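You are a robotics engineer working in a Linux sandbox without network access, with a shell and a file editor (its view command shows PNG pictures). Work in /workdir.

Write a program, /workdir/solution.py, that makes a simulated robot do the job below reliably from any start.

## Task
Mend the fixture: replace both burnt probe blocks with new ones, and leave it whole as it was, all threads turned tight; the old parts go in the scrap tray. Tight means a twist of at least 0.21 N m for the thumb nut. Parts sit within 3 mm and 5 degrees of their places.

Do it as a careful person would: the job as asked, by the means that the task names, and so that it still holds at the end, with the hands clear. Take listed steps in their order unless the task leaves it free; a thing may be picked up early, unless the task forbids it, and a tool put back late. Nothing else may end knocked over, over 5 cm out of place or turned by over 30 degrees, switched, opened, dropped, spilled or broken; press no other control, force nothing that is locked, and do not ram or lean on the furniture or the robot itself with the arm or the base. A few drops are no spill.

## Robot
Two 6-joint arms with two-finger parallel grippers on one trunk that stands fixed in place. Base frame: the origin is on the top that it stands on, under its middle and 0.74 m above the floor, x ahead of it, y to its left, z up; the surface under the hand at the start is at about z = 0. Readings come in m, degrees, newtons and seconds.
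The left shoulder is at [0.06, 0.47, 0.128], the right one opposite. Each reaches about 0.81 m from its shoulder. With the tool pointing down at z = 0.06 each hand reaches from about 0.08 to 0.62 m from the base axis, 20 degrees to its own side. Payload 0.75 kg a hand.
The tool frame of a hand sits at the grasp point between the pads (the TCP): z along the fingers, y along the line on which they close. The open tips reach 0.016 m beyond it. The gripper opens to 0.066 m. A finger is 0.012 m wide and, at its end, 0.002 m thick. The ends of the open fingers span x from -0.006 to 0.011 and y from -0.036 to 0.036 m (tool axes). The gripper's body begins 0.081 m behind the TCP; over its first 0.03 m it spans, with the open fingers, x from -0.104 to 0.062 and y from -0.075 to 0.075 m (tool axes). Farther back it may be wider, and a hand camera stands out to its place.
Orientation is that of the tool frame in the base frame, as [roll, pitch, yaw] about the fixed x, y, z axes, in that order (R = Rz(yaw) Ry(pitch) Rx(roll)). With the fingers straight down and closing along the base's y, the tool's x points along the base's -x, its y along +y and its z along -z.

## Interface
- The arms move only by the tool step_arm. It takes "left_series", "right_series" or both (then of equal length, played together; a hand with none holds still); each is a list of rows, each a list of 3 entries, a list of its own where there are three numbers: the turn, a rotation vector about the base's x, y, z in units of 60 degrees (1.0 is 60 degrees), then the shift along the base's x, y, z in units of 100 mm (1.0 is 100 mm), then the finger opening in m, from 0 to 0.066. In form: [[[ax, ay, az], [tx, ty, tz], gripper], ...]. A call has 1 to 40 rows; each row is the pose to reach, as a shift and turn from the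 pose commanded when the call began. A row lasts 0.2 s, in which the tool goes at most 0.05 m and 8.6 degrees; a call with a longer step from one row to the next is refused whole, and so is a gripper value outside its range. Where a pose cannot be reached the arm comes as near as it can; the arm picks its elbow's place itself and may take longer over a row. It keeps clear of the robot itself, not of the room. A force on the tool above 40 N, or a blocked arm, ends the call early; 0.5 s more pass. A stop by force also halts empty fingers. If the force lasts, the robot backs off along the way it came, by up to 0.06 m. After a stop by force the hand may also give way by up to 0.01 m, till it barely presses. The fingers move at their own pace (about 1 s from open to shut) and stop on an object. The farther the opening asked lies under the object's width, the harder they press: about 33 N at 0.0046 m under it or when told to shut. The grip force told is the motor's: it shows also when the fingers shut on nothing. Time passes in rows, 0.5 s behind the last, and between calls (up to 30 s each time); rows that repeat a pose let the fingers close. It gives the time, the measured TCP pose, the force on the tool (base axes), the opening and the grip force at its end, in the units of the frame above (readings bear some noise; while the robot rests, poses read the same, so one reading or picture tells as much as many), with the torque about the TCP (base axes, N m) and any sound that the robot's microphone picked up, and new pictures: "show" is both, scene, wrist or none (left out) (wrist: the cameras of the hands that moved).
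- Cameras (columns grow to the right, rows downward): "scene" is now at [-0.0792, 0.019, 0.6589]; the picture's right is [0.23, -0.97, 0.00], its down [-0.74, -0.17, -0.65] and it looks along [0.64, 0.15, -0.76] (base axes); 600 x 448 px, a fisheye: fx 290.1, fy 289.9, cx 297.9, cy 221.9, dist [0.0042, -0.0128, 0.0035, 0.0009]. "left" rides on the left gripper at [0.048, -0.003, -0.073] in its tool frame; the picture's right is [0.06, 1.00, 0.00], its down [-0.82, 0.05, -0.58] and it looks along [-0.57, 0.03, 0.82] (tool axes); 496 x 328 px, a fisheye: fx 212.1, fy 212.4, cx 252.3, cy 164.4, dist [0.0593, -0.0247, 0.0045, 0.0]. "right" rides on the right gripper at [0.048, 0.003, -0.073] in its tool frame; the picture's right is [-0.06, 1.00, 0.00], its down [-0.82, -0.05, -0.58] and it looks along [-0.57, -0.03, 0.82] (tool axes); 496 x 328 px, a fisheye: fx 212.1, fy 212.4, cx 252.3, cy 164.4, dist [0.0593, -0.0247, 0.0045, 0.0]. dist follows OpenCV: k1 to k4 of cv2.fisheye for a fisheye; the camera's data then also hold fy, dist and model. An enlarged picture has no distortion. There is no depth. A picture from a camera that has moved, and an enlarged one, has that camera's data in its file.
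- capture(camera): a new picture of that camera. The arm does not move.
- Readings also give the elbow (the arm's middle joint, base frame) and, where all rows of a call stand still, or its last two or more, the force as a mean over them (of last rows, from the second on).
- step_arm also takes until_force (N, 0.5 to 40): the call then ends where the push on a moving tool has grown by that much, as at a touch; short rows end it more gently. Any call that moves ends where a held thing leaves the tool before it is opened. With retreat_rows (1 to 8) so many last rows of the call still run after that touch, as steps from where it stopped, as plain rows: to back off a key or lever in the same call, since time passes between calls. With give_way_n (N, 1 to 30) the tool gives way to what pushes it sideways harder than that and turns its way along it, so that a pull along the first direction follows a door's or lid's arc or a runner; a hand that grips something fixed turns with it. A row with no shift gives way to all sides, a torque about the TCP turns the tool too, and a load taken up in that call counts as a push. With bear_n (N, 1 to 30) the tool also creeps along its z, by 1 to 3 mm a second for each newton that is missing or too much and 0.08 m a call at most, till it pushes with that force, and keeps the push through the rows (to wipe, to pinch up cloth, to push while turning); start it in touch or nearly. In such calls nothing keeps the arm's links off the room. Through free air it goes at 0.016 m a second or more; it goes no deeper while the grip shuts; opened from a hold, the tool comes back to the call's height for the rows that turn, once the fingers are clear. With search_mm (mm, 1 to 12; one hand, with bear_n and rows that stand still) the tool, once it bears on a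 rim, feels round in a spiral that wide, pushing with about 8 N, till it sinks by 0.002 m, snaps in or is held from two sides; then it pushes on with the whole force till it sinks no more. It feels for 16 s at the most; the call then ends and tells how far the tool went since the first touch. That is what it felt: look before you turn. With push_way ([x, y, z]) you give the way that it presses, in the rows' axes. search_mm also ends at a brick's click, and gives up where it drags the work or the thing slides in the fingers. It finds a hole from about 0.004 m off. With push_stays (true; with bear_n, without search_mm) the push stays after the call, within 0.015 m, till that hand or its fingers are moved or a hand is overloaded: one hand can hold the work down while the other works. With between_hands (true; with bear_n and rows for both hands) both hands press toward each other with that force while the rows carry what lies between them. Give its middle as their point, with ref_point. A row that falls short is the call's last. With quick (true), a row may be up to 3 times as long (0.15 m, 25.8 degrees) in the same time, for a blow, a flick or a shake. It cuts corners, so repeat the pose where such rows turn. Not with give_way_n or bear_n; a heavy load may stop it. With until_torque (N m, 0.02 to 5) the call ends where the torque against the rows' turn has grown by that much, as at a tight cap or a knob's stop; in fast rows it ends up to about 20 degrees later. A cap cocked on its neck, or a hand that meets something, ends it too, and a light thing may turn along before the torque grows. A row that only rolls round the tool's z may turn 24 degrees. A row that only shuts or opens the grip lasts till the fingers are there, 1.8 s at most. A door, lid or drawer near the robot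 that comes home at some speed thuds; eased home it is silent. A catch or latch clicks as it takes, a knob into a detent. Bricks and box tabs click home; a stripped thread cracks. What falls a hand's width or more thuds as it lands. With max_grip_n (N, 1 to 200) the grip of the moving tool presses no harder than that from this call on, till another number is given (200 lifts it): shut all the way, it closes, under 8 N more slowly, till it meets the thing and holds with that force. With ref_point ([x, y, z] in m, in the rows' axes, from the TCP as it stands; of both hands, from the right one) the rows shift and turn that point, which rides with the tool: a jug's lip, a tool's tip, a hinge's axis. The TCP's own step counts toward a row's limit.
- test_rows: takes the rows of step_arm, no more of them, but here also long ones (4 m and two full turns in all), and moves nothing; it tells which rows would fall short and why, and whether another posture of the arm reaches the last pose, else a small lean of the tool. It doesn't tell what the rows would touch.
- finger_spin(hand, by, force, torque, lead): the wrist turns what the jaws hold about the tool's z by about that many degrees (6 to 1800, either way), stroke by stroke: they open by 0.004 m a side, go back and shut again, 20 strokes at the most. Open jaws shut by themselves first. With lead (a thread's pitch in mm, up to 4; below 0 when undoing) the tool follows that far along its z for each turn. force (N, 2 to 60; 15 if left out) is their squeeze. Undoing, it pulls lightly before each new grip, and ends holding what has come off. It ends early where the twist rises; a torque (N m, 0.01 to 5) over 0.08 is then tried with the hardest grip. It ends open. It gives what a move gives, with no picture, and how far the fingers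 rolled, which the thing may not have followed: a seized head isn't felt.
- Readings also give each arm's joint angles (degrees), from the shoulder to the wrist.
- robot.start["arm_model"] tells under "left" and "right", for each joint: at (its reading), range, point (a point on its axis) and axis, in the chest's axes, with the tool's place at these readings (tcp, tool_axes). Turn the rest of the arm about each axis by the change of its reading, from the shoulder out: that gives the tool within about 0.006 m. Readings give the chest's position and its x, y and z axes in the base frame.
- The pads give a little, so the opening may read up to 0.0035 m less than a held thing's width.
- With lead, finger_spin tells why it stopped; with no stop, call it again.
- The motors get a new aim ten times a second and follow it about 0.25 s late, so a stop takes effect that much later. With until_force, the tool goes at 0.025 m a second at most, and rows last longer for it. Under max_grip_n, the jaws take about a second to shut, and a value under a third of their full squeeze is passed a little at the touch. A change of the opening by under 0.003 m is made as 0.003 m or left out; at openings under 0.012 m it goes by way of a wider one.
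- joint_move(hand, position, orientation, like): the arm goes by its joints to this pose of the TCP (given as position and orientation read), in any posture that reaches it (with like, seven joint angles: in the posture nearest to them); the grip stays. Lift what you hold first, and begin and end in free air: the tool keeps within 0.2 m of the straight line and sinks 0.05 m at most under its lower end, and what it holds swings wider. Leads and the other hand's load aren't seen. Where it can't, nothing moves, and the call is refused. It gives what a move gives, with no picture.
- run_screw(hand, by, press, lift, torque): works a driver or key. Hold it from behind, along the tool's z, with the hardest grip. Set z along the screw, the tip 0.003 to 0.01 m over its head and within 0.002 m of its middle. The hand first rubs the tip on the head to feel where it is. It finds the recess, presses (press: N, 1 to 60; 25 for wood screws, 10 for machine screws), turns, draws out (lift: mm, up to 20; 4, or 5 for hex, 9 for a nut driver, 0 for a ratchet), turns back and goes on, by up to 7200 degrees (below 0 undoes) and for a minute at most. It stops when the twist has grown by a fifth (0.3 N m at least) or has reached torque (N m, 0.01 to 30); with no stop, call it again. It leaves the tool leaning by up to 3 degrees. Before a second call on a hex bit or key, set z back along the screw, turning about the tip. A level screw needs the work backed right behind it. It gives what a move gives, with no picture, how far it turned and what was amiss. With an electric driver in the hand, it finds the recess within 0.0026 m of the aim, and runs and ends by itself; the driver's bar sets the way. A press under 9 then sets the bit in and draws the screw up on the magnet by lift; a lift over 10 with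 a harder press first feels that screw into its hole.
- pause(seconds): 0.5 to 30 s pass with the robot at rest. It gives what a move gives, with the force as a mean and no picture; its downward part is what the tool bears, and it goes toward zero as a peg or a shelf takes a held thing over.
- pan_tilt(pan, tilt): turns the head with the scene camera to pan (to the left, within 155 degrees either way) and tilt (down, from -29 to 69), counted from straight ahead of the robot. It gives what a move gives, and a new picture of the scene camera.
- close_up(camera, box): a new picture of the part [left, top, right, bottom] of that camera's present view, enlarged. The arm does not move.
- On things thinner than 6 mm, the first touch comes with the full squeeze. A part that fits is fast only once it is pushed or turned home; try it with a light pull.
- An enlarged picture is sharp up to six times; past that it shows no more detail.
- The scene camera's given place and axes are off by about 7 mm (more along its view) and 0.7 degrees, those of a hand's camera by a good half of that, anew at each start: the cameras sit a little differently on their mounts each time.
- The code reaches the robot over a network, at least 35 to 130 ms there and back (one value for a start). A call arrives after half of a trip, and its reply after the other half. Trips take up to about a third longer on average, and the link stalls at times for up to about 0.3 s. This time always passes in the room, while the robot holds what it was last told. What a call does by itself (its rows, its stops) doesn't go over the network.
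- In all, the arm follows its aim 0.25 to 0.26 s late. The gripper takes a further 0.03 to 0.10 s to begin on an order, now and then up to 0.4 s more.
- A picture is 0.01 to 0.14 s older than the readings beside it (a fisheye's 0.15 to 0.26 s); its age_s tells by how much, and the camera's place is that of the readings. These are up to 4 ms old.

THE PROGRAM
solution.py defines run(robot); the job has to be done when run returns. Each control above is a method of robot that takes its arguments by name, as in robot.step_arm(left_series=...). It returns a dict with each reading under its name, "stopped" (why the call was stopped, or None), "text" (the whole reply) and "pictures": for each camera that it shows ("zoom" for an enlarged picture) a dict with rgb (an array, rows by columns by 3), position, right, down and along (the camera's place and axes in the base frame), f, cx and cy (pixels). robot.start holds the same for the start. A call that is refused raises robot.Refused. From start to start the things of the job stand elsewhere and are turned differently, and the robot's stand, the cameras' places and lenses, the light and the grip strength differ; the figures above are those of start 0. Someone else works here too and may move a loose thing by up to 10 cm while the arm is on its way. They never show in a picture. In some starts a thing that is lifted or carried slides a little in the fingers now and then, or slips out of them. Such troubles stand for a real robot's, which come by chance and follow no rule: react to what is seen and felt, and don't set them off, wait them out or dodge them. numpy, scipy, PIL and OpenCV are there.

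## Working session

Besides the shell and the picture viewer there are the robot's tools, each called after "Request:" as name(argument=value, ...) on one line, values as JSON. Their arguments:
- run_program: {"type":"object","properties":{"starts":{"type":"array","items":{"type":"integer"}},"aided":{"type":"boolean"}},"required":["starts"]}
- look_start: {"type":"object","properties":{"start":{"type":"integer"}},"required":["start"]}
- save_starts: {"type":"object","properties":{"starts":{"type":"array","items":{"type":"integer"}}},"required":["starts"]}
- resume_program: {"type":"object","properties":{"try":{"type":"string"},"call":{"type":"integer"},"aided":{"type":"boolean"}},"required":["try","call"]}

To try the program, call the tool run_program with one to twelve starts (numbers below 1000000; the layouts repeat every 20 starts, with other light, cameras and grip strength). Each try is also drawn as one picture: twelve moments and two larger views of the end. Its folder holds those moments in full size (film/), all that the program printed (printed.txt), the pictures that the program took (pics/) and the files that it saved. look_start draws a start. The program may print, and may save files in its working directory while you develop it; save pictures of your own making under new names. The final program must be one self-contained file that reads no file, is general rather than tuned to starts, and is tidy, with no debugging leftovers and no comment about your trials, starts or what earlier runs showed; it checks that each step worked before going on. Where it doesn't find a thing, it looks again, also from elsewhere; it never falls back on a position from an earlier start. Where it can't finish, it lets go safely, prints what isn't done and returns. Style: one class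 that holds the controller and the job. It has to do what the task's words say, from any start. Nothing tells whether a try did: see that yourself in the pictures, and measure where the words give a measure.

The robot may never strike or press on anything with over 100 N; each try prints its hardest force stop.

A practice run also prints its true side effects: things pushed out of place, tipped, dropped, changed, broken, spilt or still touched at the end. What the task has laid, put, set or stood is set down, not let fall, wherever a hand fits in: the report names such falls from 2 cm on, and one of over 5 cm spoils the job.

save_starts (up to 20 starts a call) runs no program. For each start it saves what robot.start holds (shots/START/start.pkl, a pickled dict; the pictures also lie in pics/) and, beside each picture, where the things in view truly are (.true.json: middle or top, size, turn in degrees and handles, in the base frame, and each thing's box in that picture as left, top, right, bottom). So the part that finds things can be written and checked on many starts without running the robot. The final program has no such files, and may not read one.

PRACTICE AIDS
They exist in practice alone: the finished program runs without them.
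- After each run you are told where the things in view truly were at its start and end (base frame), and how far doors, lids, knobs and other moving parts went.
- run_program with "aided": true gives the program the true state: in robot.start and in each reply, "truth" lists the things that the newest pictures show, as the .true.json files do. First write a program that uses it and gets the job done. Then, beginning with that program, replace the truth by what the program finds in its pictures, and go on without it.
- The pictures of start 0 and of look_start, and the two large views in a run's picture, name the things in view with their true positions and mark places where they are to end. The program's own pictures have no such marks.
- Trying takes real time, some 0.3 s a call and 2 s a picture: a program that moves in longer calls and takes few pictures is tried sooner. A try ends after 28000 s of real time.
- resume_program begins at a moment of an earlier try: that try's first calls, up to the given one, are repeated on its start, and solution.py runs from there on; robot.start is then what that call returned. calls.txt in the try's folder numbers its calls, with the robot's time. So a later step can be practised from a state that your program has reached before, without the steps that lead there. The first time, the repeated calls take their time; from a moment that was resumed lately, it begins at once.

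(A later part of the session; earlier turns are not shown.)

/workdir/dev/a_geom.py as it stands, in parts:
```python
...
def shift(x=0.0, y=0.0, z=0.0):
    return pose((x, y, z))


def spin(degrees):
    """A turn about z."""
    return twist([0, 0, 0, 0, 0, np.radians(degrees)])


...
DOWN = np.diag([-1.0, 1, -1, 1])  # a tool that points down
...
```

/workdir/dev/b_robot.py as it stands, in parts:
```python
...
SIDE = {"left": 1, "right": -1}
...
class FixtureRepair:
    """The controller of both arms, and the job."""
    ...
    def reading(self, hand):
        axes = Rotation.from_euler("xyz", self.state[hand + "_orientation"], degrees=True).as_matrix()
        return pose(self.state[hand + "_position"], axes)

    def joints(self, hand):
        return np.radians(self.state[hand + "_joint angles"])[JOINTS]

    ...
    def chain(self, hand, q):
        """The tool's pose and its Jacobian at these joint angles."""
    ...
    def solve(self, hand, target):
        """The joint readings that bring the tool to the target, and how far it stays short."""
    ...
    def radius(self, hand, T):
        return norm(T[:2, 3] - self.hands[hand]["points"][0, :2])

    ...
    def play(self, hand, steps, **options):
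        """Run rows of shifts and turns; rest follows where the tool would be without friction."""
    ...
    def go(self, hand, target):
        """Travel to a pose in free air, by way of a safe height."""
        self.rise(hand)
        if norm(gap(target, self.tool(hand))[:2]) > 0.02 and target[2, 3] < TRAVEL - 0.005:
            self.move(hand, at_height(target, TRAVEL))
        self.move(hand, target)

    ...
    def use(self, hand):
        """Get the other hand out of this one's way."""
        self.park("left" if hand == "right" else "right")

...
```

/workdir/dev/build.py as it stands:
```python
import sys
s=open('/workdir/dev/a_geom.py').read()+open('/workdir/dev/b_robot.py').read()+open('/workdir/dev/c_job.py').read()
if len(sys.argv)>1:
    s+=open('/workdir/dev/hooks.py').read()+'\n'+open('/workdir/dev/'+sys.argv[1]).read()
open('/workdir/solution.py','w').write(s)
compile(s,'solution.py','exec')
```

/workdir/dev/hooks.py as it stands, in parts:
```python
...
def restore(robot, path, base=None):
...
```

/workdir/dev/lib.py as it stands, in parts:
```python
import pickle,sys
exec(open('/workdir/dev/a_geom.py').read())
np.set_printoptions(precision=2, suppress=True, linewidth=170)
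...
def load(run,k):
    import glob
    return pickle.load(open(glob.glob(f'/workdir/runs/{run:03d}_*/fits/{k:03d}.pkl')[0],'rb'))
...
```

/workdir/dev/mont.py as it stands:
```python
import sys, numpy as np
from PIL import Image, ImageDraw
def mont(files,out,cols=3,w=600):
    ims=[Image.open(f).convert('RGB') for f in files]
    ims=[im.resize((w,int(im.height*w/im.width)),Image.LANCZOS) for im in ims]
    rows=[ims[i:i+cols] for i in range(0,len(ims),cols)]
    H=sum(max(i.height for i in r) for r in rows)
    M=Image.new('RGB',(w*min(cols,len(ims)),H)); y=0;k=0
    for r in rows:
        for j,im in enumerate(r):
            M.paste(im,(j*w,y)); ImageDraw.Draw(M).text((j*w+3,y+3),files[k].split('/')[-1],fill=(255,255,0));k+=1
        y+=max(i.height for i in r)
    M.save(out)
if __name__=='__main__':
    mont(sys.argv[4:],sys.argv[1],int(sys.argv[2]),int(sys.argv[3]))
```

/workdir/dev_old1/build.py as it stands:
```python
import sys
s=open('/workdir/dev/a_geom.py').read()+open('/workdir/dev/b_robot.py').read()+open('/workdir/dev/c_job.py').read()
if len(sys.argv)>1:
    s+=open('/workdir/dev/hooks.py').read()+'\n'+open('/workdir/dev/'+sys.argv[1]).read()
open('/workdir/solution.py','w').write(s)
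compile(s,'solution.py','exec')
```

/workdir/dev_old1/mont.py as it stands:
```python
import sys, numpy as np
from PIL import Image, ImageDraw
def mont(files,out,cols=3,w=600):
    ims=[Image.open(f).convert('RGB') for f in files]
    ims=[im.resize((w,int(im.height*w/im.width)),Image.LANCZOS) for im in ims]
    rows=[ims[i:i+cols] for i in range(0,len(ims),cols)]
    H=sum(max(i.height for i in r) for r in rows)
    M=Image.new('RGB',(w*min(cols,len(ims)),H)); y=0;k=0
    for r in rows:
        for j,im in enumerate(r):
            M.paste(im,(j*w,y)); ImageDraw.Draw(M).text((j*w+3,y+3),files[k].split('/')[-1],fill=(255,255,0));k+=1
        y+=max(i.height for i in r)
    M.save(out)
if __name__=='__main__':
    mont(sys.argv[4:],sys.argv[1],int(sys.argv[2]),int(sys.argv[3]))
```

```bash
cd /workdir
grep -v "fit#\|settle \|roll_back" runs/024_start2/printed.txt | cut -c1-190 | sed -n 1,48p; echo; grep -v "fit#\|settle \|roll_back" runs/024_start15/printed.txt | cut -c1-170 | sed -n 1,100p | grep -n "Trouble\|STOP\|==\|free_spot\|step_arm" | head -60
```

```text
   [13] find_fixture [334.59 -91.62   0.     0.     0.     0.66] head [-1.52  0.39 12.14 -0.17  0.67 -0.  ]
   [14] find_trays [ 310.2  -334.57    0.      0.      0.     -6.2 ] [409. 181.   0.   0.   0.   0.]
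   [20] calibrate_arm left [-1.31  0.64 -1.19 -3.13  2.53 -2.79] [-2.82 -2.27  0.78]
   [28] calibrate_arm right [ 0.69  0.59 -1.07  1.23  2.1   1.32] [17.99  0.27 -0.54]
== [28] t=32.9 get_ready [] -> None
== [43] t=70.9 straddle ['right', 'nut'] -> None
== [61] t=134.3 unscrew ['right', 'nut'] -> {'stopped': None, 'text': "time_s: 134.3\nleft_position: [0.2431, 0.4271, 0.2386]\nleft_orientation: [-176.9, 1.8, -178.8]\nleft_wrist_force: [-0.
   [61] free_spot [210. -92.]
   [64] sight_held [  -1.78    0.03   21.21  124.32 -128.61   -2.25]
   [67] lower 0.5 lag 4.4
== [70] t=153.7 set_down ['right'] -> None
== [70] t=153.7 set_aside ['nut'] -> None
== [90] t=208.7 straddle ['right', 'nut'] -> None
== [108] t=272.2 unscrew ['right', 'nut'] -> {'stopped': None, 'text': "time_s: 272.2\nleft_position: [0.243, 0.4272, 0.2387]\nleft_orientation: [-176.9, 1.9, -178.8]\nleft_wrist_force: [0.1
   [108] free_spot [ 212. -178.]
   [111] sight_held [  -3.19    0.17   18.91  126.09 -128.21   -1.03]
   [114] lower 0.6 lag 4.5
== [117] t=292.0 set_down ['right'] -> None
== [117] t=292.0 set_aside ['nut'] -> None
== [131] t=325.7 take_off ['right', 'nest plate'] -> None
   [131] free_spot [ 122. -158.]
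   [135] sight_held [ 0.13 -0.26  0.27  0.09  0.1   0.04]
   [138] lower 1.6 lag 6.0
== [141] t=347.4 set_down ['right'] -> None
== [141] t=347.4 set_aside ['nest plate'] -> None
== [156] t=385.4 take_off ['right', 'guide plate'] -> None
   [156] free_spot [ 424. -494.]
   [160] sight_held [ 0.11 -0.56  0.36 -0.4   0.15 -0.09]
   [163] lower 1.0 lag 5.1
== [166] t=408.3 set_down ['right'] -> None
== [166] t=408.3 set_aside ['guide plate'] -> None
light [np.float64(67.0), np.float64(190.0), np.float64(56.0)]
== [169] t=413.6 find_burnt [] -> 
== [181] t=443.0 take_off ['right', 'burnt block'] -> None
   [181] free_spot [208.  -2.]
   [185] sight_held [ 0.07 -0.13 -0.45  0.61 -0.09 -0.1 ]
   [188] lower 1.1 lag 5.0
== [191] t=463.9 set_down ['right'] -> None
   [194] STOPPED step_arm stopped in row 5 (left hand): the arm was blocked; the commanded pose is now the measured one
   [194] step_arm: the left upper arm leant on something, up to 13 N | stops so far: 1 | stopped in row 5 (left hand): the arm was blocked; the commanded pose is now the measured one
Trouble with the burnt block: stopped in row 5 (left hand): the arm was blocked; the commanded pose is now the measured one
   [195] step_arm: stops so far: 1
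   [196] step_arm: stops so far: 1
== [196] t=472.6 free_hands [] -> None
   [197] step_arm: stops so far: 1
   [198] step_arm: stops so far: 1
== [199] t=477.8 look_for ['burnt block'] -> None
   [200] step_arm: stops so far: 1

5:== [28] t=32.5 get_ready [] -> None
6:== [45] t=77.7 straddle ['right', 'nut'] -> None
7:== [63] t=141.0 unscrew ['right', 'nut'] -> {'stopped': None, 'text': "time_s: 141.0\nleft_position: [0.241, 0.4417, 0.2415]\nleft_orientation: [176.0, 1.5, 178.0]\nleft_
8:   [63] free_spot [ 150. -128.]
11:== [72] t=160.7 set_down ['right'] -> None
12:== [72] t=160.7 set_aside ['nut'] -> None
13:== [90] t=209.4 straddle ['left', 'nut'] -> None
14:== [108] t=272.3 unscrew ['left', 'nut'] -> {'stopped': None, 'text': "time_s: 272.3\nleft_position: [0.278, 0.0156, 0.1333]\nleft_orientation: [175.7, -1.0, 114.4]\nleft
15:   [108] free_spot [240. 138.]
18:== [117] t=291.7 set_down ['left'] -> None
19:== [117] t=291.7 set_aside ['nut'] -> None
20:== [130] t=322.6 take_off ['right', 'nest plate'] -> None
21:   [130] free_spot [ 396. -256.]
24:== [140] t=344.3 set_down ['right'] -> None
25:== [140] t=344.3 set_aside ['nest plate'] -> None
26:== [153] t=376.2 take_off ['right', 'guide plate'] -> None
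27:   [153] free_spot [  70. -178.]
30:== [163] t=397.8 set_down ['right'] -> None
31:== [163] t=397.8 set_aside ['guide plate'] -> None
33:== [166] t=401.8 find_burnt [] -> 
34:== [180] t=439.3 take_off ['left', 'burnt block'] -> None
37:== [192] t=464.3 set_down ['left'] -> None
38:== [195] t=468.6 scrap ['burnt block'] -> None
39:== [208] t=501.0 take_off ['left', 'burnt block'] -> None
42:== [221] t=528.8 set_down ['left'] -> None
43:== [224] t=533.0 scrap ['burnt block'] -> None
44:== [239] t=562.9 pick_up ['right', 'block'] -> None
58:== [272] t=677.1 put_on ['right', 'block'] -> None
60:== [273] t=677.1 put_back ['block'] -> None
61:== [288] t=708.9 pick_up ['right', 'block'] -> None
66:== [306] t=752.2 put_on ['right', 'block'] -> None
68:== [307] t=752.2 put_back ['block'] -> None
69:== [322] t=783.3 pick_up ['right', 'guide plate'] -> None
70:   [324] STOPPED step_arm stopped in row 9 (right hand): the held thing left the tool; the commanded pose is now the measured one
71:   [324] step_arm: stopped in row 9 (right hand): the held thing left the tool; the commanded pose is now the measured one
72:Trouble with the guide plate: the guide plate left the fingers
73:== [326] t=790.9 free_hands [] -> None
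78:Trouble with the guide plate: the guide plate isn't in sight
79:== [344] t=819.7 free_hands [] -> None
84:Trouble with the guide plate: the guide plate isn't in sight
85:== [363] t=849.8 free_hands [] -> None
90:Trouble with the guide plate: the guide plate isn't in sight
91:== [382] t=880.2 free_hands [] -> None
96:Trouble with the guide plate: the guide plate isn't in sight
97:== [401] t=910.4 free_hands [] -> None
```

```bash
cd /workdir && ls runs/024_start2/film runs/024_start15/film | tr '\n' ' '; python3 dev/mont.py /tmp/m.jpg 2 640 runs/024_start2/film/09*.png runs/024_start2/film/11*.png
```

```text
runs/024_start15/film: 00_0s.png 01_62s.png 02_186s.png 03_350s.png 04_634s.png 05_805s.png 06_844s.png 07_874s.png 08_896s.png 09_905s.png 10_926s.png 11_938s.png  runs/024_start2/film: 00_0s.png 01_12s.png 02_47s.png 03_76s.png 04_126s.png 05_158s.png 06_214s.png 07_270s.png 08_353s.png 09_439s.png 10_517s.png 11_532s.png 
```

View /tmp/m.jpg

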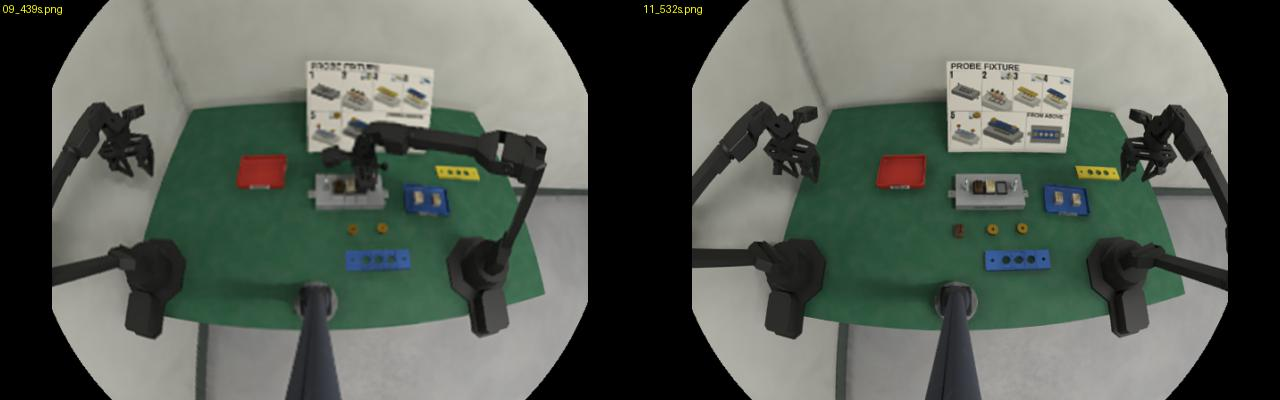

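```bash
cd /workdir && python3 - <<'E'
import pickle,numpy as np
for run in ('024_start2','024_start9','024_start15'):
    L=pickle.load(open(f'runs/{run}/log.pkl','rb'))
    E=[(r['left_elbow'],i+1) for i,(c,k,r) in enumerate(L) if 'left_elbow' in r]
    print(run,'max elbow y',max(E,key=lambda e:e[0][1]))
    for i,(c,k,r) in enumerate(L):
        if r.get('stopped') and 'blocked' in r['stopped']: print('  ',i+1,r['left_position'],r['left_joint angles'],r['left_elbow'])
exec(open('dev/a_geom.py').read()+open('dev/b_robot.py').read())
class R: start=pickle.load(open('shots/2/start.pkl','rb'))
j=FixtureRepair(R)
print(R.start['arm_model']['left']['point'],R.start['arm_model']['left']['range'])
for z in (.02,.06,.13,.18,.24,.3):
    print(z,[ (r,round(np.degrees(j.solve('left',shift(.06+r,.47,z)@DOWN)[0][1]))) for r in (.16,.18,.2,.22,.25,.28,.31,.35)])
E
python3 dev/mont.py /tmp/m.jpg 5 300 shots/{0,1,2,3,4,5,6,7,8,9,10,11,12,13,14,15,16,17,18,19}/pics/000_scene.png
```

```text
024_start2 max elbow y ([-0.029, 0.5209, 0.416], 202)
   194 [0.2367, 0.3564, 0.2218] [30.4, -30.2, 0.0, 119.5, 2.5, 88.1, 16.9] [-0.0263, 0.5201, 0.4171]
   202 [0.2354, 0.3605, 0.2264] [29.7, -30.8, 0.0, 119.0, 2.3, 89.2, 18.0] [-0.029, 0.5209, 0.416]
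   210 [0.2369, 0.3564, 0.2254] [30.0, -30.4, 0.0, 118.9, 2.9, 88.4, 17.3] [-0.027, 0.5199, 0.4171]
   218 [0.2374, 0.3588, 0.224] [29.5, -30.6, 0.0, 119.3, 2.7, 88.3, 17.1] [-0.0279, 0.5201, 0.4171]
   227 [0.2376, 0.3576, 0.2262] [29.9, -30.4, 0.0, 118.7, 2.6, 88.7, 17.3] [-0.0271, 0.52, 0.4169]
   236 [0.2368, 0.354, 0.2232] [30.7, -29.9, 0.0, 119.0, 2.7, 88.3, 17.6] [-0.024, 0.5199, 0.4179]
024_start9 max elbow y ([-0.016, 0.5321, 0.418], 184)
024_start15 max elbow y ([-0.0491, 0.4991, 0.412], 196)
[[0.06, 0.47, -0.048], [0.06, 0.47, 0.0], [0.06, 0.47, 0.0], [0.0986, 0.4698, 0.3034], [0.2985, 0.469, 0.3089], [0.3985, 0.4685, 0.3116], [0.3971, 0.469, 0.2069]] [[-175.0, 175.0], [-104.0, 70.0], [0.0, 0.0], [2.0, 178.0], [-175.0, 175.0], [-105.0, 126.0], [-175.0, 175.0]]
0.02 [(0.16, -22), (0.18, -17), (0.2, -13), (0.22, -9), (0.25, -4), (0.28, 1), (0.31, 5), (0.35, 12)]
0.06 [(0.16, -29), (0.18, -24), (0.2, -20), (0.22, -16), (0.25, -10), (0.28, -5), (0.31, 0), (0.35, 7)]
0.13 [(0.16, -36), (0.18, -32), (0.2, -27), (0.22, -23), (0.25, -17), (0.28, -11), (0.31, -6), (0.35, 1)]
0.18 [(0.16, -38), (0.18, -34), (0.2, -30), (0.22, -26), (0.25, -20), (0.28, -14), (0.31, -8), (0.35, -1)]
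0.24 [(0.16, -38), (0.18, -34), (0.2, -30), (0.22, -26), (0.25, -21), (0.28, -15), (0.31, -9), (0.35, -2)]
0.3 [(0.16, -35), (0.18, -32), (0.2, -28), (0.22, -25), (0.25, -19), (0.28, -14), (0.31, -8), (0.35, 0)]
```

View /tmp/m.jpg

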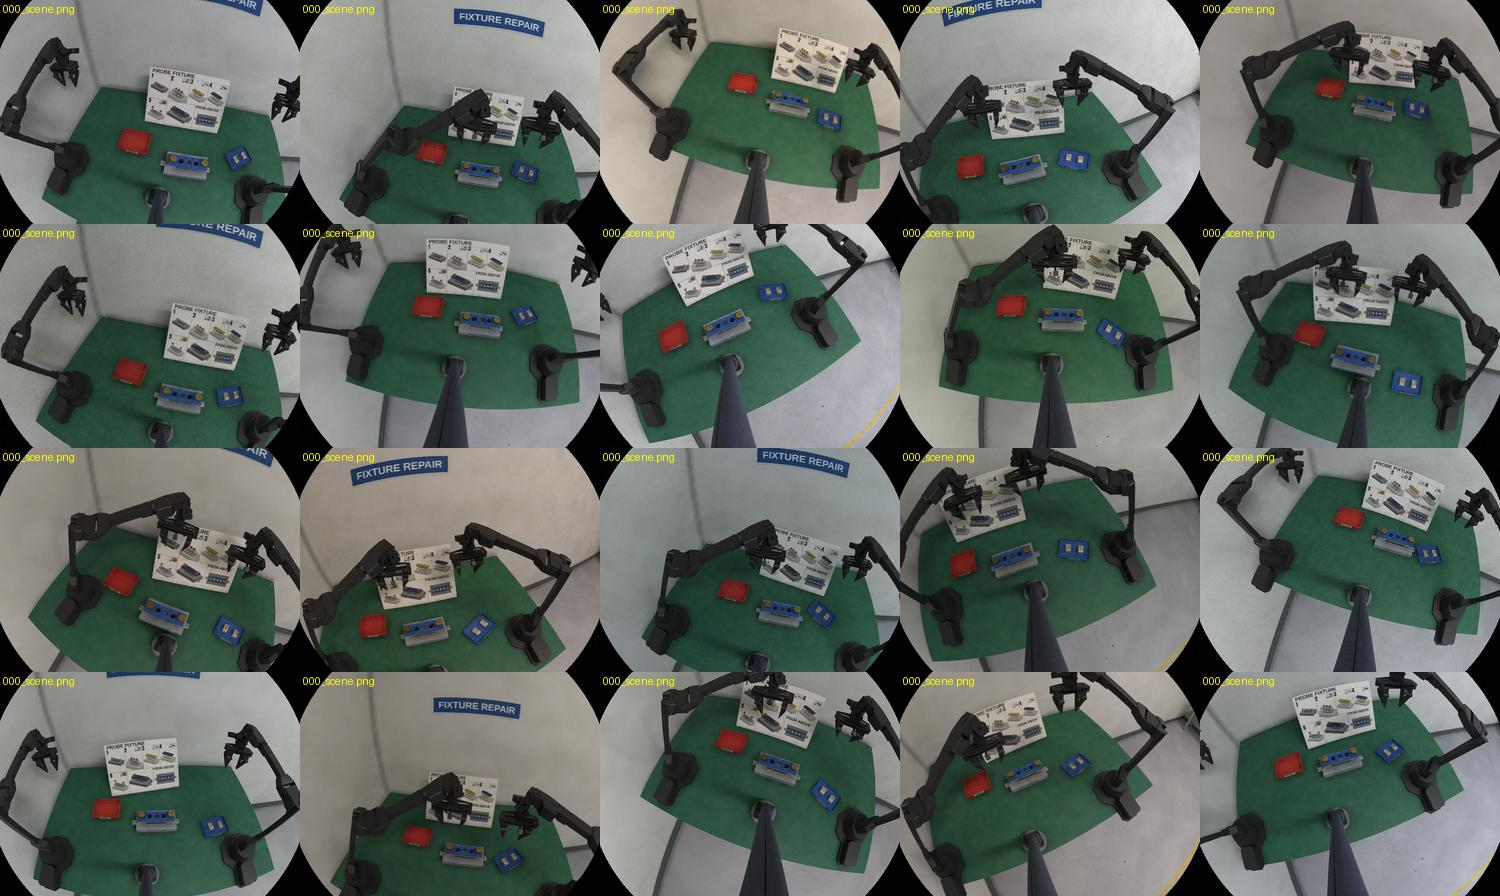

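```bash
cd /workdir && python3 - <<'E'
import json,numpy as np
for n in range(20):
    d=json.load(open(f'/workdir/shots/{n}/pics/000_scene.true.json'))
    f=[t for t in d['things'] if t['name']=='nest plate'][0]['centre']
    for t in d['things']:
        if t['name']=='leaflet':
            a=np.radians(t['yaw']); u=np.array([np.cos(a),np.sin(a)]); v=np.array([-u[1],u[0]]); c=np.array(t['centre'][:2]); s=t['size']
            print(n,f[:2],t['centre'],s,t['yaw'],'near corners',np.round(c-v*s[1]/2+u*s[0]/2,2),np.round(c-v*s[1]/2-u*s[0]/2,2))
E
sed -n '/== \[307\]/,/\[331\]/p' runs/024_start15/printed.txt | cut -c1-150 | head -40; sed -n '/== \[239\]/,/== \[273\]/p' runs/024_start15/printed.txt | grep -v "sight_fixture" | cut -c1-150; grep -n "^32[0-9] " runs/024_start15/calls.txt
```

```text
1 [0.275, -0.05] [0.606, -0.04, 0.133] [0.42, 0.193, 0.265] -90.0 near corners [ 0.51 -0.25] [0.51 0.17]
2 [0.325, -0.1] [0.592, -0.185, 0.133] [0.42, 0.193, 0.265] -89.0 near corners [ 0.5 -0.4] [0.49 0.02]
3 [0.225, 0.0] [0.515, -0.091, 0.133] [0.42, 0.193, 0.265] -100.0 near corners [ 0.38 -0.28] [0.46 0.13]
4 [0.325, 0.0] [0.61, -0.016, 0.133] [0.42, 0.193, 0.265] -81.0 near corners [ 0.55 -0.24] [0.48 0.18]
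5 [0.175, -0.05] [0.496, -0.129, 0.133] [0.42, 0.193, 0.265] -89.0 near corners [ 0.4  -0.34] [0.4  0.08]
7 [0.175, -0.05] [0.504, -0.102, 0.133] [0.42, 0.193, 0.265] -87.0 near corners [ 0.42 -0.32] [0.4 0.1]
8 [0.225, -0.05] [0.504, -0.163, 0.133] [0.42, 0.193, 0.265] -98.0 near corners [ 0.38 -0.36] [0.44 0.06]
9 [0.125, 0.05] [0.431, 0.138, 0.133] [0.42, 0.193, 0.265] -80.0 near corners [ 0.37 -0.09] [0.3  0.33]
10 [0.125, 0.05] [0.427, -0.004, 0.133] [0.42, 0.193, 0.265] -80.0 near corners [ 0.37 -0.23] [0.3  0.19]
11 [0.225, 0.0] [0.498, -0.006, 0.133] [0.42, 0.193, 0.265] -91.0 near corners [ 0.4  -0.21] [0.41 0.21]
12 [0.275, -0.05] [0.577, -0.111, 0.133] [0.42, 0.193, 0.265] -101.0 near corners [ 0.44 -0.3 ] [0.52 0.11]
13 [0.175, 0.05] [0.493, 0.137, 0.133] [0.42, 0.193, 0.265] -92.0 near corners [ 0.39 -0.07] [0.4  0.35]
14 [0.325, -0.1] [0.594, -0.088, 0.133] [0.42, 0.193, 0.265] -95.0 near corners [ 0.48 -0.29] [0.52 0.13]
16 [0.325, 0.0] [0.648, 0.053, 0.133] [0.42, 0.193, 0.265] -92.0 near corners [ 0.54 -0.15] [0.56 0.27]
17 [0.225, 0.0] [0.515, 0.081, 0.133] [0.42, 0.193, 0.265] -92.0 near corners [ 0.41 -0.13] [0.43 0.29]
18 [0.325, -0.1] [0.641, -0.119, 0.133] [0.42, 0.193, 0.265] -87.0 near corners [ 0.56 -0.33] [0.53 0.09]
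19 [0.275, -0.1] [0.529, -0.163, 0.133] [0.42, 0.193, 0.265] -88.0 near corners [ 0.44 -0.38] [0.43 0.04]
== [307] t=752.2 put_back ['block'] -> None
   [313] fit#83 sight_loose share 0.99 d [-0.04  0.52 -0.26 -0.74 -0.09  0.04]
   [318] t=775.2 settle right n=2 ok=True miss [-0.45  0.43  0.28  0.07 -0.01 -0.03]
   [319] fit#84 sight_loose share 0.99 d [ 0.17 -0.56  0.15 -0.07 -0.07 -0.09]
   [320] t=779.4 settle right n=1 ok=True miss [ 0.1   0.11 -0.32 -0.23 -0.1   0.05]
== [322] t=783.3 pick_up ['right', 'guide plate'] -> None
   [324] STOPPED step_arm stopped in row 9 (right hand): the held thing left the tool; the commanded pose is now the measured one
   [324] step_arm: stopped in row 9 (right hand): the held thing left the tool; the commanded pose is now the measured one
Trouble with the guide plate: the guide plate left the fingers
== [326] t=790.9 free_hands [] -> None
   [328] fit#85 sight_fixture share 0.96 d [-0.41 -1.25 -0.78 -0.05 -0.05 -0.1 ]
   [328] fit#86 sight_fixture share 0.95 d [-0.02  0.01  0.11 -0.09  0.05 -0.02]
   [328] fit#87 sight_seated share 0.03 d [ 0.11 -0.01  0.59 -0.05  0.04  0.54]
   [328] sight_seated guide plate False raised 0.0
   [328] fit#88 sight_loose share 0.49 d [ 0.58  0.14 -0.28 -0.27  0.01 -0.38]
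   [328] fit#89 sight_loose share 0.07 d [-0.72 -0.91 -0.31  0.04  0.02 -2.6 ]
   [328] fit#90 sight_loose share 0.54 d [-0.45  0.07 -7.03  0.5  -0.08 -0.62]
   [328] fit#91 sight_loose share 0.04 d [-0.57 -1.02 -0.6   0.01  0.01  1.1 ]
   [328] fit#92 sight_loose share 0.29 d [-0.03 -0.16 -0.44 -0.04 -0.01 -0.21]
   [328] fit#93 sight_loose share 0.06 d [-0.8   1.31  0.48  0.01 -0.   -2.56]
   [332] fit#94 sight_fixture share 0.91 d [ 0.25  2.72 -1.57  0.05 -0.02  0.38]
   [332] fit#95 sight_fixture share 0.91 d [ 0.15  0.14 -0.22  0.06  0.03  0.06]
   [332] fit#96 sight_seated share 0.08 d [-0.06  0.   -0.91  0.07 -0.03 -0.21]
   [332] sight_seated guide plate False raised 0.0
   [332] fit#97 sight_loose share 0.61 d [ 0.4   0.89 -1.03 -0.65  0.2  -0.5 ]
   [332] fit#98 sight_loose share 0.07 d [-0.64  0.36 -0.6  -0.01  0.04  0.5 ]
   [332] fit#99 sight_loose share 0.51 d [ 2.98  1.1  -5.99  0.43  0.12 -1.41]
   [332] fit#100 sight_loose share 0.08 d [-1.48 -1.94 -0.28  0.01 -0.01  0.37]
   [332] fit#101 sight_loose share 0.30 d [ 1.68 -1.83 -2.24 -0.35  0.19 -0.38]
   [332] fit#102 sight_loose share 0.05 d [-0.73 -0.24 -0.42 -0.02  0.01  1.17]
   [337] fit#103 sight_fixture share 0.91 d [-0.14  0.19  0.88  0.27 -0.11 -0.04]
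   [337] fit#104 sight_fixture share 0.91 d [ 0.04 -0.01 -0.02  0.05  0.02  0.02]
   [337] fit#105 sight_seated share 0.08 d [-0.05  0.   -0.7   0.13 -0.02 -0.39]
   [337] sight_seated guide plate False raised 0.0
   [337] fit#106 sight_loose share 0.60 d [-0.05  0.83 -1.22 -0.47  0.24 -0.23]
   [337] fit#107 sight_loose share 0.09 d [-0.64 -0.13 -0.49 -0.02  0.05  0.77]
   [337] fit#108 sight_loose share 0.51 d [ 2.27  1.22 -5.77  0.32  0.07 -0.21]
   [337] fit#109 sight_loose share 0.07 d [-1.87 -2.4  -0.76  0.05 -0.02 -0.18]
   [337] fit#110 sight_loose share 0.28 d [ 1.57 -1.47 -2.44 -0.38  0.17 -0.05]
   [337] fit#111 sight_loose share 0.05 d [-0.71 -0.52 -0.4  -0.02 -0.01  1.52]
== [239] t=562.9 pick_up ['right', 'block'] -> None
   [242] fit#57 sight_held share 0.45 d [ 0.04 -0.9   0.12  0.19  0.02 -0.16]
   [242] fit#58 sight_held share 0.42 d [ 0.01 -0.46  0.82 -0.05 -0.    0.15]
   [242] sight_held [-0.   -0.22 -0.09  0.75 -0.32  0.  ]
   [244] t=576.4 settle right n=2 ok=True miss [-0.04 -0.71 -2.83 -0.33  0.21  0.13]
   [245] fit#59 sight_held share 0.54 d [-0.01 -0.67 -0.24  2.98  0.01 -0.13]
   [245] fit#60 sight_held share 0.27 d [-0.02 -0.76 -0.83 -0.03 -0.09  0.31]
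   [245] sight_held [-0.   -0.22 -0.09  0.75 -0.32  0.  ]
   [249] t=590.7 settle right n=4 ok=False miss [-2.16 -2.46 -7.81 -0.85  0.22 -0.02]
   [251] feel z 64.0 lag 1.8
   [253] feel z 60.3 lag 5.2
   [254] feel z 59.9 lag 4.5
   [254] insert [-0.04  0.02  4.39 -0.18 -0.12 -0.34] lag 4.5
   [255] fit#63 sight_held share 0.68 d [ 0.16  0.63 -0.47  2.74  0.01  0.14]
   [255] fit#64 sight_held share 0.66 d [ 0.07 -0.27  0.37  0.76 -0.   -0.1 ]
   [255] sight_held [ 0.16  0.42 -0.55  3.49 -0.3   0.15]
   [257] t=626.2 settle right n=1 ok=True miss [ 0.28  0.23  2.15  0.26 -0.14  0.03]
   [258] fit#65 sight_held share 0.52 d [-0.01 -1.12 -0.32 -0.02  0.   -0.13]
   [258] fit#66 sight_held share 0.36 d [ 0.06 -0.33  0.    0.19  0.02  0.16]
   [258] sight_held [ 0.16  0.42 -0.55  3.49 -0.3   0.15]
   [262] t=640.7 settle right n=4 ok=False miss [-1.84  1.16  0.25  0.07  0.01  0.01]
   [266] feel z 59.7 lag 5.3
   [267] feel z 59.3 lag 4.6
   [268] feel z 59.3 lag 5.0
   [268] insert [ 0.54  0.74  3.55  0.46 -0.18 -0.14] lag 5.0
   [269] fit#69 sight_held share 0.75 d [ 0.03  0.19 -1.13  2.46  0.07  0.03]
   [269] sight_held [ 0.2   0.68 -1.66  5.95 -0.23  0.19]
== [272] t=677.1 put_on ['right', 'block'] -> None
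   [273] fit#72 sight_seated share 1.00 d [-0.21  0.11 -0.02  0.07 -0.05 -0.26]
   [273] sight_seated block True raised 0.0
== [273] t=677.1 put_back ['block'] -> None
320:320 779.4 s step_arm
321:321 781.1 s step_arm
322:322 783.3 s step_arm
323:323 785.2 s step_arm
324:324 788.2 s step_arm
325:325 789.2 s step_arm
326:326 790.9 s step_arm
327:327 792.5 s step_arm
328:328 792.6 s close_up
329:329 796.1 s step_arm
```

```bash
cd /workdir && grep "fit#\(5[3-9]\|6[0-9]\|7[0-3]\) " runs/024_start15/printed.txt | grep "sight_fixture\|loose" | cut -c1-120; python3 - <<'E'
import pickle,numpy as np
L=pickle.load(open('runs/024_start15/log.pkl','rb'))
for i in range(241,256):
    c,k,r=L[i-1]
    if c=='step_arm':
        rows=k['right_series']; print(i,len(rows),np.round(np.array(rows[-1][1])*100,1),r['right_position'],r['right_orientation'],r['right_wrist_force'],r['right_joint angles'])
E
R=runs/024_start15/fits; python3 dev/mont.py /tmp/m.jpg 3 440 $R/057_0.jpg $R/059_0.jpg $R/061_0.jpg $R/063_0.jpg $R/072_0.jpg $R/097_0.jpg
```

```text
   [224] fit#53 sight_loose share 0.95 d [ 0.38  0.03 -0.31  0.55 -0.67 -0.19]
   [224] fit#54 sight_loose share 0.84 d [ 0.46 -0.35 -1.34 -0.1   0.13 -0.16]
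   [229] fit#55 sight_loose share 1.00 d [-0.45  0.04 -0.97  0.49 -0.02  0.09]
   [235] fit#56 sight_loose share 1.00 d [-0.25  0.69 -0.08  0.31 -0.07  0.12]
   [245] fit#61 sight_fixture share 0.92 d [-0.29 -0.47 -0.89  0.1  -0.26  0.11]
   [245] fit#62 sight_fixture share 0.90 d [ 0.01  0.06 -0.03 -0.01 -0.05  0.  ]
   [258] fit#67 sight_fixture share 0.90 d [-0.12 -0.28  0.22 -0.   -0.02  0.04]
   [258] fit#68 sight_fixture share 0.86 d [-0.    0.06 -0.03 -0.03 -0.03  0.  ]
   [273] fit#70 sight_fixture share 0.91 d [-0.08  0.36  0.13  0.04 -0.03 -0.01]
   [273] fit#71 sight_fixture share 0.87 d [ 0.01  0.04 -0.01 -0.02  0.01 -0.02]
   [279] fit#73 sight_loose share 1.00 d [-0.02  0.61 -0.23 -0.02 -0.05  0.14]
241 12 [ 55.5 325.  -10.7] [0.2843, -0.0143, 0.12] [-175.9, -5.2, -88.6] [-3.8, -8.2, -2.3] [66.1, 34.5, 0.0, 60.0, -5.9, 88.6, -25.3]
243 21 [ -0.5  -0.  -46. ] [0.2835, -0.0111, 0.0707] [-176.1, -5.6, -88.0] [-0.4, 1.4, -1.3] [66.3, 37.1, 0.0, 64.9, -6.0, 81.4, -24.8]
244 15 [-1.6 -0.3  8.8] [0.2825, -0.0121, 0.0766] [-176.6, -5.0, -87.8] [1.9, 4.8, 0.2] [66.2, 36.1, 0.0, 65.4, -5.4, 81.5, -25.3]
246 14 [-0.7  0.3 -2.3] [0.2829, -0.0118, 0.0765] [-175.9, -4.5, -87.8] [-2.2, -5.6, -1.9] [66.3, 35.7, 0.0, 66.2, -5.8, 80.5, -25.0]
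247 14 [-1.2  0.2 -1.8] [0.2802, -0.0123, 0.0712] [-176.3, -4.7, -87.7] [1.4, 3.1, -1.0] [66.4, 35.9, 0.0, 66.9, -5.5, 79.9, -25.0]
248 14 [1.1 0.6 3.6] [0.2825, -0.01, 0.082] [-175.9, -3.8, -87.6] [-0.3, 0.5, 0.0] [66.3, 35.3, 0.0, 65.8, -5.5, 80.6, -25.3]
249 15 [-1.  -1.8 -7.3] [0.2796, -0.0144, 0.0669] [-176.3, -5.4, -87.7] [-0.1, 0.2, -2.3] [66.5, 36.1, 0.0, 67.3, -5.8, 79.9, -24.9]
250 12 [ 0.  0. -9.] [0.2798, -0.0134, 0.0623] [-176.2, -4.9, -87.6] [2.3, 5.4, 0.1] [66.5, 36.2, 0.0, 68.1, -5.7, 78.5, -24.9]
251 36 [ 0.   0.  -0.6] [0.2806, -0.0124, 0.0591] [-176.0, -5.0, -87.5] [3.7, 9.1, -1.3] [66.5, 36.7, 0.0, 67.9, -5.9, 78.3, -24.8]
252 11 [ 0.   0.  -7.2] [0.281, -0.0123, 0.0553] [-175.9, -4.8, -87.9] [3.0, 6.9, -0.8] [66.5, 36.8, 0.0, 68.4, -5.9, 77.4, -24.4]
253 36 [ 0.  -0.   0.2] [0.2813, -0.0119, 0.0555] [-176.0, -4.8, -88.0] [1.4, 1.7, -0.5] [66.5, 36.9, 0.0, 68.2, -5.9, 77.6, -24.3]
254 36 [ 0.  -0.   0.2] [0.2814, -0.0119, 0.055] [-176.0, -4.7, -87.8] [3.7, 8.1, 4.6] [66.4, 36.9, 0.0, 68.3, -5.8, 77.4, -24.6]
```

View /tmp/m.jpg

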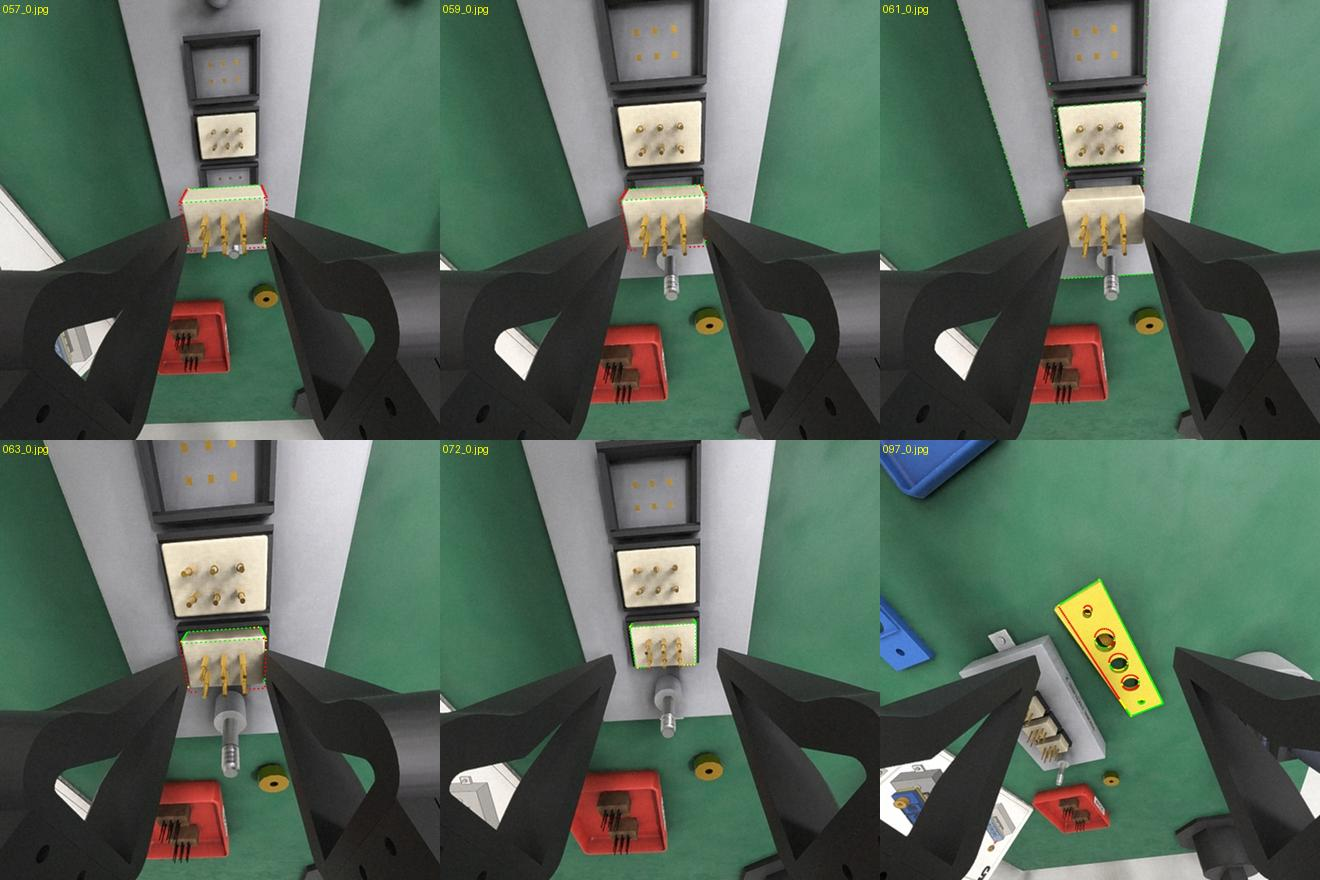

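```bash
cd /workdir && cat > dev/stat.py <<'E'
import sys,re,glob,numpy as np
for d in sys.argv[1:]:
  for f in sorted(glob.glob(f'/workdir/runs/{d}*/printed.txt')):
    t=open(f).read(); out=[]
    for h in ('left','right'):
        M=[(int(m[1]),m[2]=='True',np.array(m[3].split(),float)) for m in re.finditer(r'settle %s n=(\d) ok=(\w+) miss \[([^\]]*)\]'%h,t)]
        if M:
            e=np.array([m[2] for m in M])
            out.append(f'{h} N={len(M)} n={np.mean([m[0] for m in M]):.1f} bad={sum(not m[1] for m in M)} rms={np.round(np.sqrt((e[:,:3]**2).mean(0)),1)} maxxy={np.hypot(e[:,0],e[:,1]).max():.1f}')
    print(f.split('/')[-2],' | '.join(out),'feel',t.count('] feel'),'insert',t.count('] insert'))
E
python3 dev/stat.py 024 016; python3 - <<'E'
import pickle,numpy as np
np.set_printoptions(precision=2,suppress=True,linewidth=160)
exec(open('/workdir/dev/a_geom.py').read()+open('/workdir/dev/b_robot.py').read())
for run,n in (('024_start9',9),('024_start2',2),('024_start15',15)):
    class R: start=pickle.load(open(f'/workdir/shots/{n}/start.pkl','rb'))
    j=FixtureRepair(R); L=pickle.load(open(f'/workdir/runs/{run}/log.pkl','rb'))
    for h in SIDE:
        prev=None; D=[]
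        for c,k,r in L:
            if c!='step_arm' or h+'_series' not in k: continue
            rows=k[h+'_series']; j.state=r; q=j.joints(h); sh=13<len(rows)<17 and np.allclose(rows[-1][1],(np.array(rows[-2][1])*.6+np.array(rows[-3][1])*.4),atol=.02) and not np.allclose(rows[-2][1],rows[-3][1],atol=.005) and np.dot(np.subtract(rows[-2][1],rows[-3][1]),np.subtract(rows[-3][1],rows[-4][1]))<0
            if sh and prev is not None:
                T,J=j.chain(h,q); v=np.r_[np.array(rows[-1][1])/10,np.array(rows[-1][0])*np.radians(60)]
                D.append(np.r_[j.radius(h,T),np.degrees(q-prev-np.linalg.solve(J,v)),np.degrees(np.linalg.solve(J,v))])
            prev=q if sh else None
        D=np.array(D)
        for lo,hi in((0,.42),(.42,.7)):
            s=D[(D[:,0]>lo)&(D[:,0]<hi)] if len(D) else []
            if len(s)>3: print(run,h,lo,len(s),'joint noise',s[:,1:7].std(0)/2**.5,'gain-1',(s[:,1:7]*s[:,7:]).sum(0)/(s[:,7:]**2).sum(0))
E
```

```text
024_start15 left N=10 n=2.8 bad=1 rms=[0.8 0.8 1.8] maxxy=2.2 | right N=22 n=2.3 bad=2 rms=[0.9 0.8 2. ] maxxy=3.3 feel 6 insert 3
024_start2 right N=17 n=2.6 bad=0 rms=[0.6 0.6 1.4] maxxy=1.5 feel 0 insert 0
024_start9 left N=31 n=2.4 bad=0 rms=[0.6 0.5 0.9] maxxy=1.6 | right N=19 n=2.4 bad=1 rms=[0.7 0.6 1. ] maxxy=2.4 feel 1 insert 6
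016_start17 right N=24 n=2.1 bad=0 rms=[0.5 0.4 1. ] maxxy=1.4 feel 0 insert 0
024_start9 left 0 19 joint noise [0.06 0.06 0.12 0.08 0.11 0.1 ] gain-1 [ 0.32 -0.04  0.21  0.08  0.06  0.03]
024_start9 left 0.42 18 joint noise [0.07 0.14 0.1  0.09 0.09 0.14] gain-1 [ 0.65 -0.2   0.23  0.22 -0.08  0.73]
024_start9 right 0 4 joint noise [0.03 0.12 0.07 0.13 0.16 0.2 ] gain-1 [-0.04 -0.05  0.39  0.16  0.11 -0.73]
024_start9 right 0.42 18 joint noise [0.04 0.12 0.2  0.09 0.11 0.11] gain-1 [-0.02  0.    0.17  0.2   0.03  0.05]
024_start2 right 0.42 13 joint noise [0.06 0.18 0.2  0.1  0.2  0.12] gain-1 [ 0.27 -0.34  0.29  0.28  0.    0.09]
024_start15 left 0.42 12 joint noise [0.11 0.22 0.23 0.08 0.16 0.2 ] gain-1 [ 0.61  0.06  0.08  0.43 -0.1   0.49]
024_start15 right 0 8 joint noise [0.03 0.05 0.07 0.11 0.08 0.09] gain-1 [-0.03 -0.05  0.09 -0.07 -0.02 -0.06]
024_start15 right 0.42 12 joint noise [0.08 0.17 0.29 0.08 0.19 0.13] gain-1 [0.51 0.66 0.26 0.33 0.09 0.45]
```

```bash
cd /workdir
cat > dev/x13.py <<'E'
def run(robot):
    j=restore(robot,'024_start15/ck/224.pkl'); h='right'; arm=j.hands[h]
    rng=np.random.default_rng(1)
    j.use(h); j.go(h,shift(.28,-.01,.125)@spin(90)@DOWN)
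    J=j.chain(h,j.joints(h))[1]
    for rep in range(2):
        d=np.radians([1.2,2.5,2.5,2,2,2])*[1,-1,1,1,1,1]
        j.play(h,np.outer([.5,1],J@d)); q1=j.joints(h)
        j.play(h,np.outer([.5,1],-J@d)); q2=j.joints(h)
        print('half band',np.degrees(abs(d)-abs(q1-q2))/2)
    W=np.array([.25,1,-.65,-.4,.4,.3])
    def alt(s,k=1): return np.repeat(s*(-1)**np.arange(len(s)),k)
    R={'A':(W,alt(np.r_[2,np.linspace(2.2,.4,12),0])),
       'B':(W*[1,1,1.5,1,1.4,1],alt(np.r_[2,np.linspace(2.2,.4,12),0])),
       'C':(W*[1,1.3,1.6,1,1.4,1],alt(np.r_[2,np.linspace(2.2,.3,18),0])),
       'D':(W*[1,1,1.3,1,1.2,1],alt(np.r_[np.linspace(1.5,.2,10),0],2)),
       'F':(W,alt(np.r_[2,np.linspace(2.2,.2,24),0])),
       'G':(W*[1,1,-1.3,1,1.2,1],alt(np.r_[2,np.linspace(2.2,.4,12),0])),
       }
    for name,(w,s) in R.items():
        cum=np.zeros(6); Q=[];P=[]
        for i in range(14):
            v=np.r_[rng.normal(size=3)*[.002,.002,.004],0,0,0]-cum; cum+=v
            try: j.play(h,v+np.outer(s,J@np.radians(w)))
            except Trouble as e: print(name,e); cum-=v; break
            Q.append(np.degrees(j.joints(h)-np.linalg.solve(J,cum))); P.append((j.reading(h)[:3,3]-cum[:3])*1000)
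        j.play(h,[-cum])
        if Q: print(name,'q',np.std(Q,0),'p',np.std(P,0),'mean',np.mean(P,0))
E
python3 dev/build.py x13.py
```

```text
(no output)
```

Request:
resume_program(try="024_start15", call=224)

```text
start 15: the program ran to its end; ended at 861 s after 83 calls; force stops 0; side effects: none; picture: runs/025_start15/film.png
truly, at the start (base frame, m): probe block middle [0.221, -0.336, 0.023], turned -85.0 degrees; probe block middle [0.275, -0.05, 0.049], turned -90.0 degrees; probe block middle [0.227, -0.396, 0.023], turned -85.0 degrees; guide plate middle [0.275, -0.05, 0.053], turned -90.0 degrees; nest plate middle [0.275, -0.05, 0.063], turned -90.0 degrees; thumb nut middle [0.275, 0.02, 0.075], turned -90.0 degrees; thumb nut middle [0.275, -0.12, 0.075], turned -90.0 degrees; burnt probe block middle [0.275, -0.016, 0.049], turned -90.0 degrees; burnt probe block middle [0.275, -0.084, 0.049], turned -90.0 degrees; scrap tray inside top [0.355, 0.22, 0.004], turned -90.0 degrees; block tray middle [0.224, -0.366, 0.008], turned -85.0 degrees; scrap tray middle [0.355, 0.22, 0.013], turned -90.0 degrees
truly, at the end (base frame, m): probe block middle [0.221, -0.336, 0.023], turned -85.0 degrees; probe block middle [0.275, -0.05, 0.049], turned -90.0 degrees; probe block middle [0.227, -0.396, 0.023], turned -85.0 degrees; guide plate middle [0.068, -0.18, 0.004], turned -90.0 degrees; nest plate middle [0.395, -0.259, 0.006], turned -90.0 degrees; thumb nut middle [0.239, 0.135, 0.008], turned -165.0 degrees; thumb nut middle [0.149, -0.131, 0.008], turned -154.0 degrees; burnt probe block middle [0.353, 0.192, 0.023], turned -89.0 degrees; burnt probe block middle [0.352, 0.252, 0.023], turned -90.0 degrees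; scrap tray inside top [0.355, 0.22, 0.004], turned -90.0 degrees; scrap tray middle [0.355, 0.22, 0.013], turned -90.0 degrees; leaflet middle [0.582, 0.013, 0.133], turned -80.0 degrees; block tray middle [0.224, -0.366, 0.008], turned -85.0 degrees
half band [-0.05  1.05  0.7   0.25  0.35  0.05]
half band [-0.    0.9   0.5   0.15  0.3   0.05]
A q [0.06 0.2  0.31 0.08 0.2  0.11] p [0.67 0.68 2.24] mean [286.25 -11.25 113.  ]
B q [0.06 0.16 0.18 0.07 0.13 0.1 ] p [0.57 0.39 1.63] mean [286.36 -11.69 112.42]
C q [0.06 0.13 0.35 0.06 0.21 0.13] p [0.47 0.82 1.98] mean [286.02 -11.55 113.07]
D q [0.09 0.16 0.22 0.09 0.15 0.1 ] p [0.6  0.44 1.33] mean [286.2  -11.32 113.68]
F q [0.07 0.16 0.2  0.08 0.15 0.16] p [0.63 0.61 1.6 ] mean [286.05 -11.55 111.94]
G row 2 steps farther than a row can; nothing moved
```

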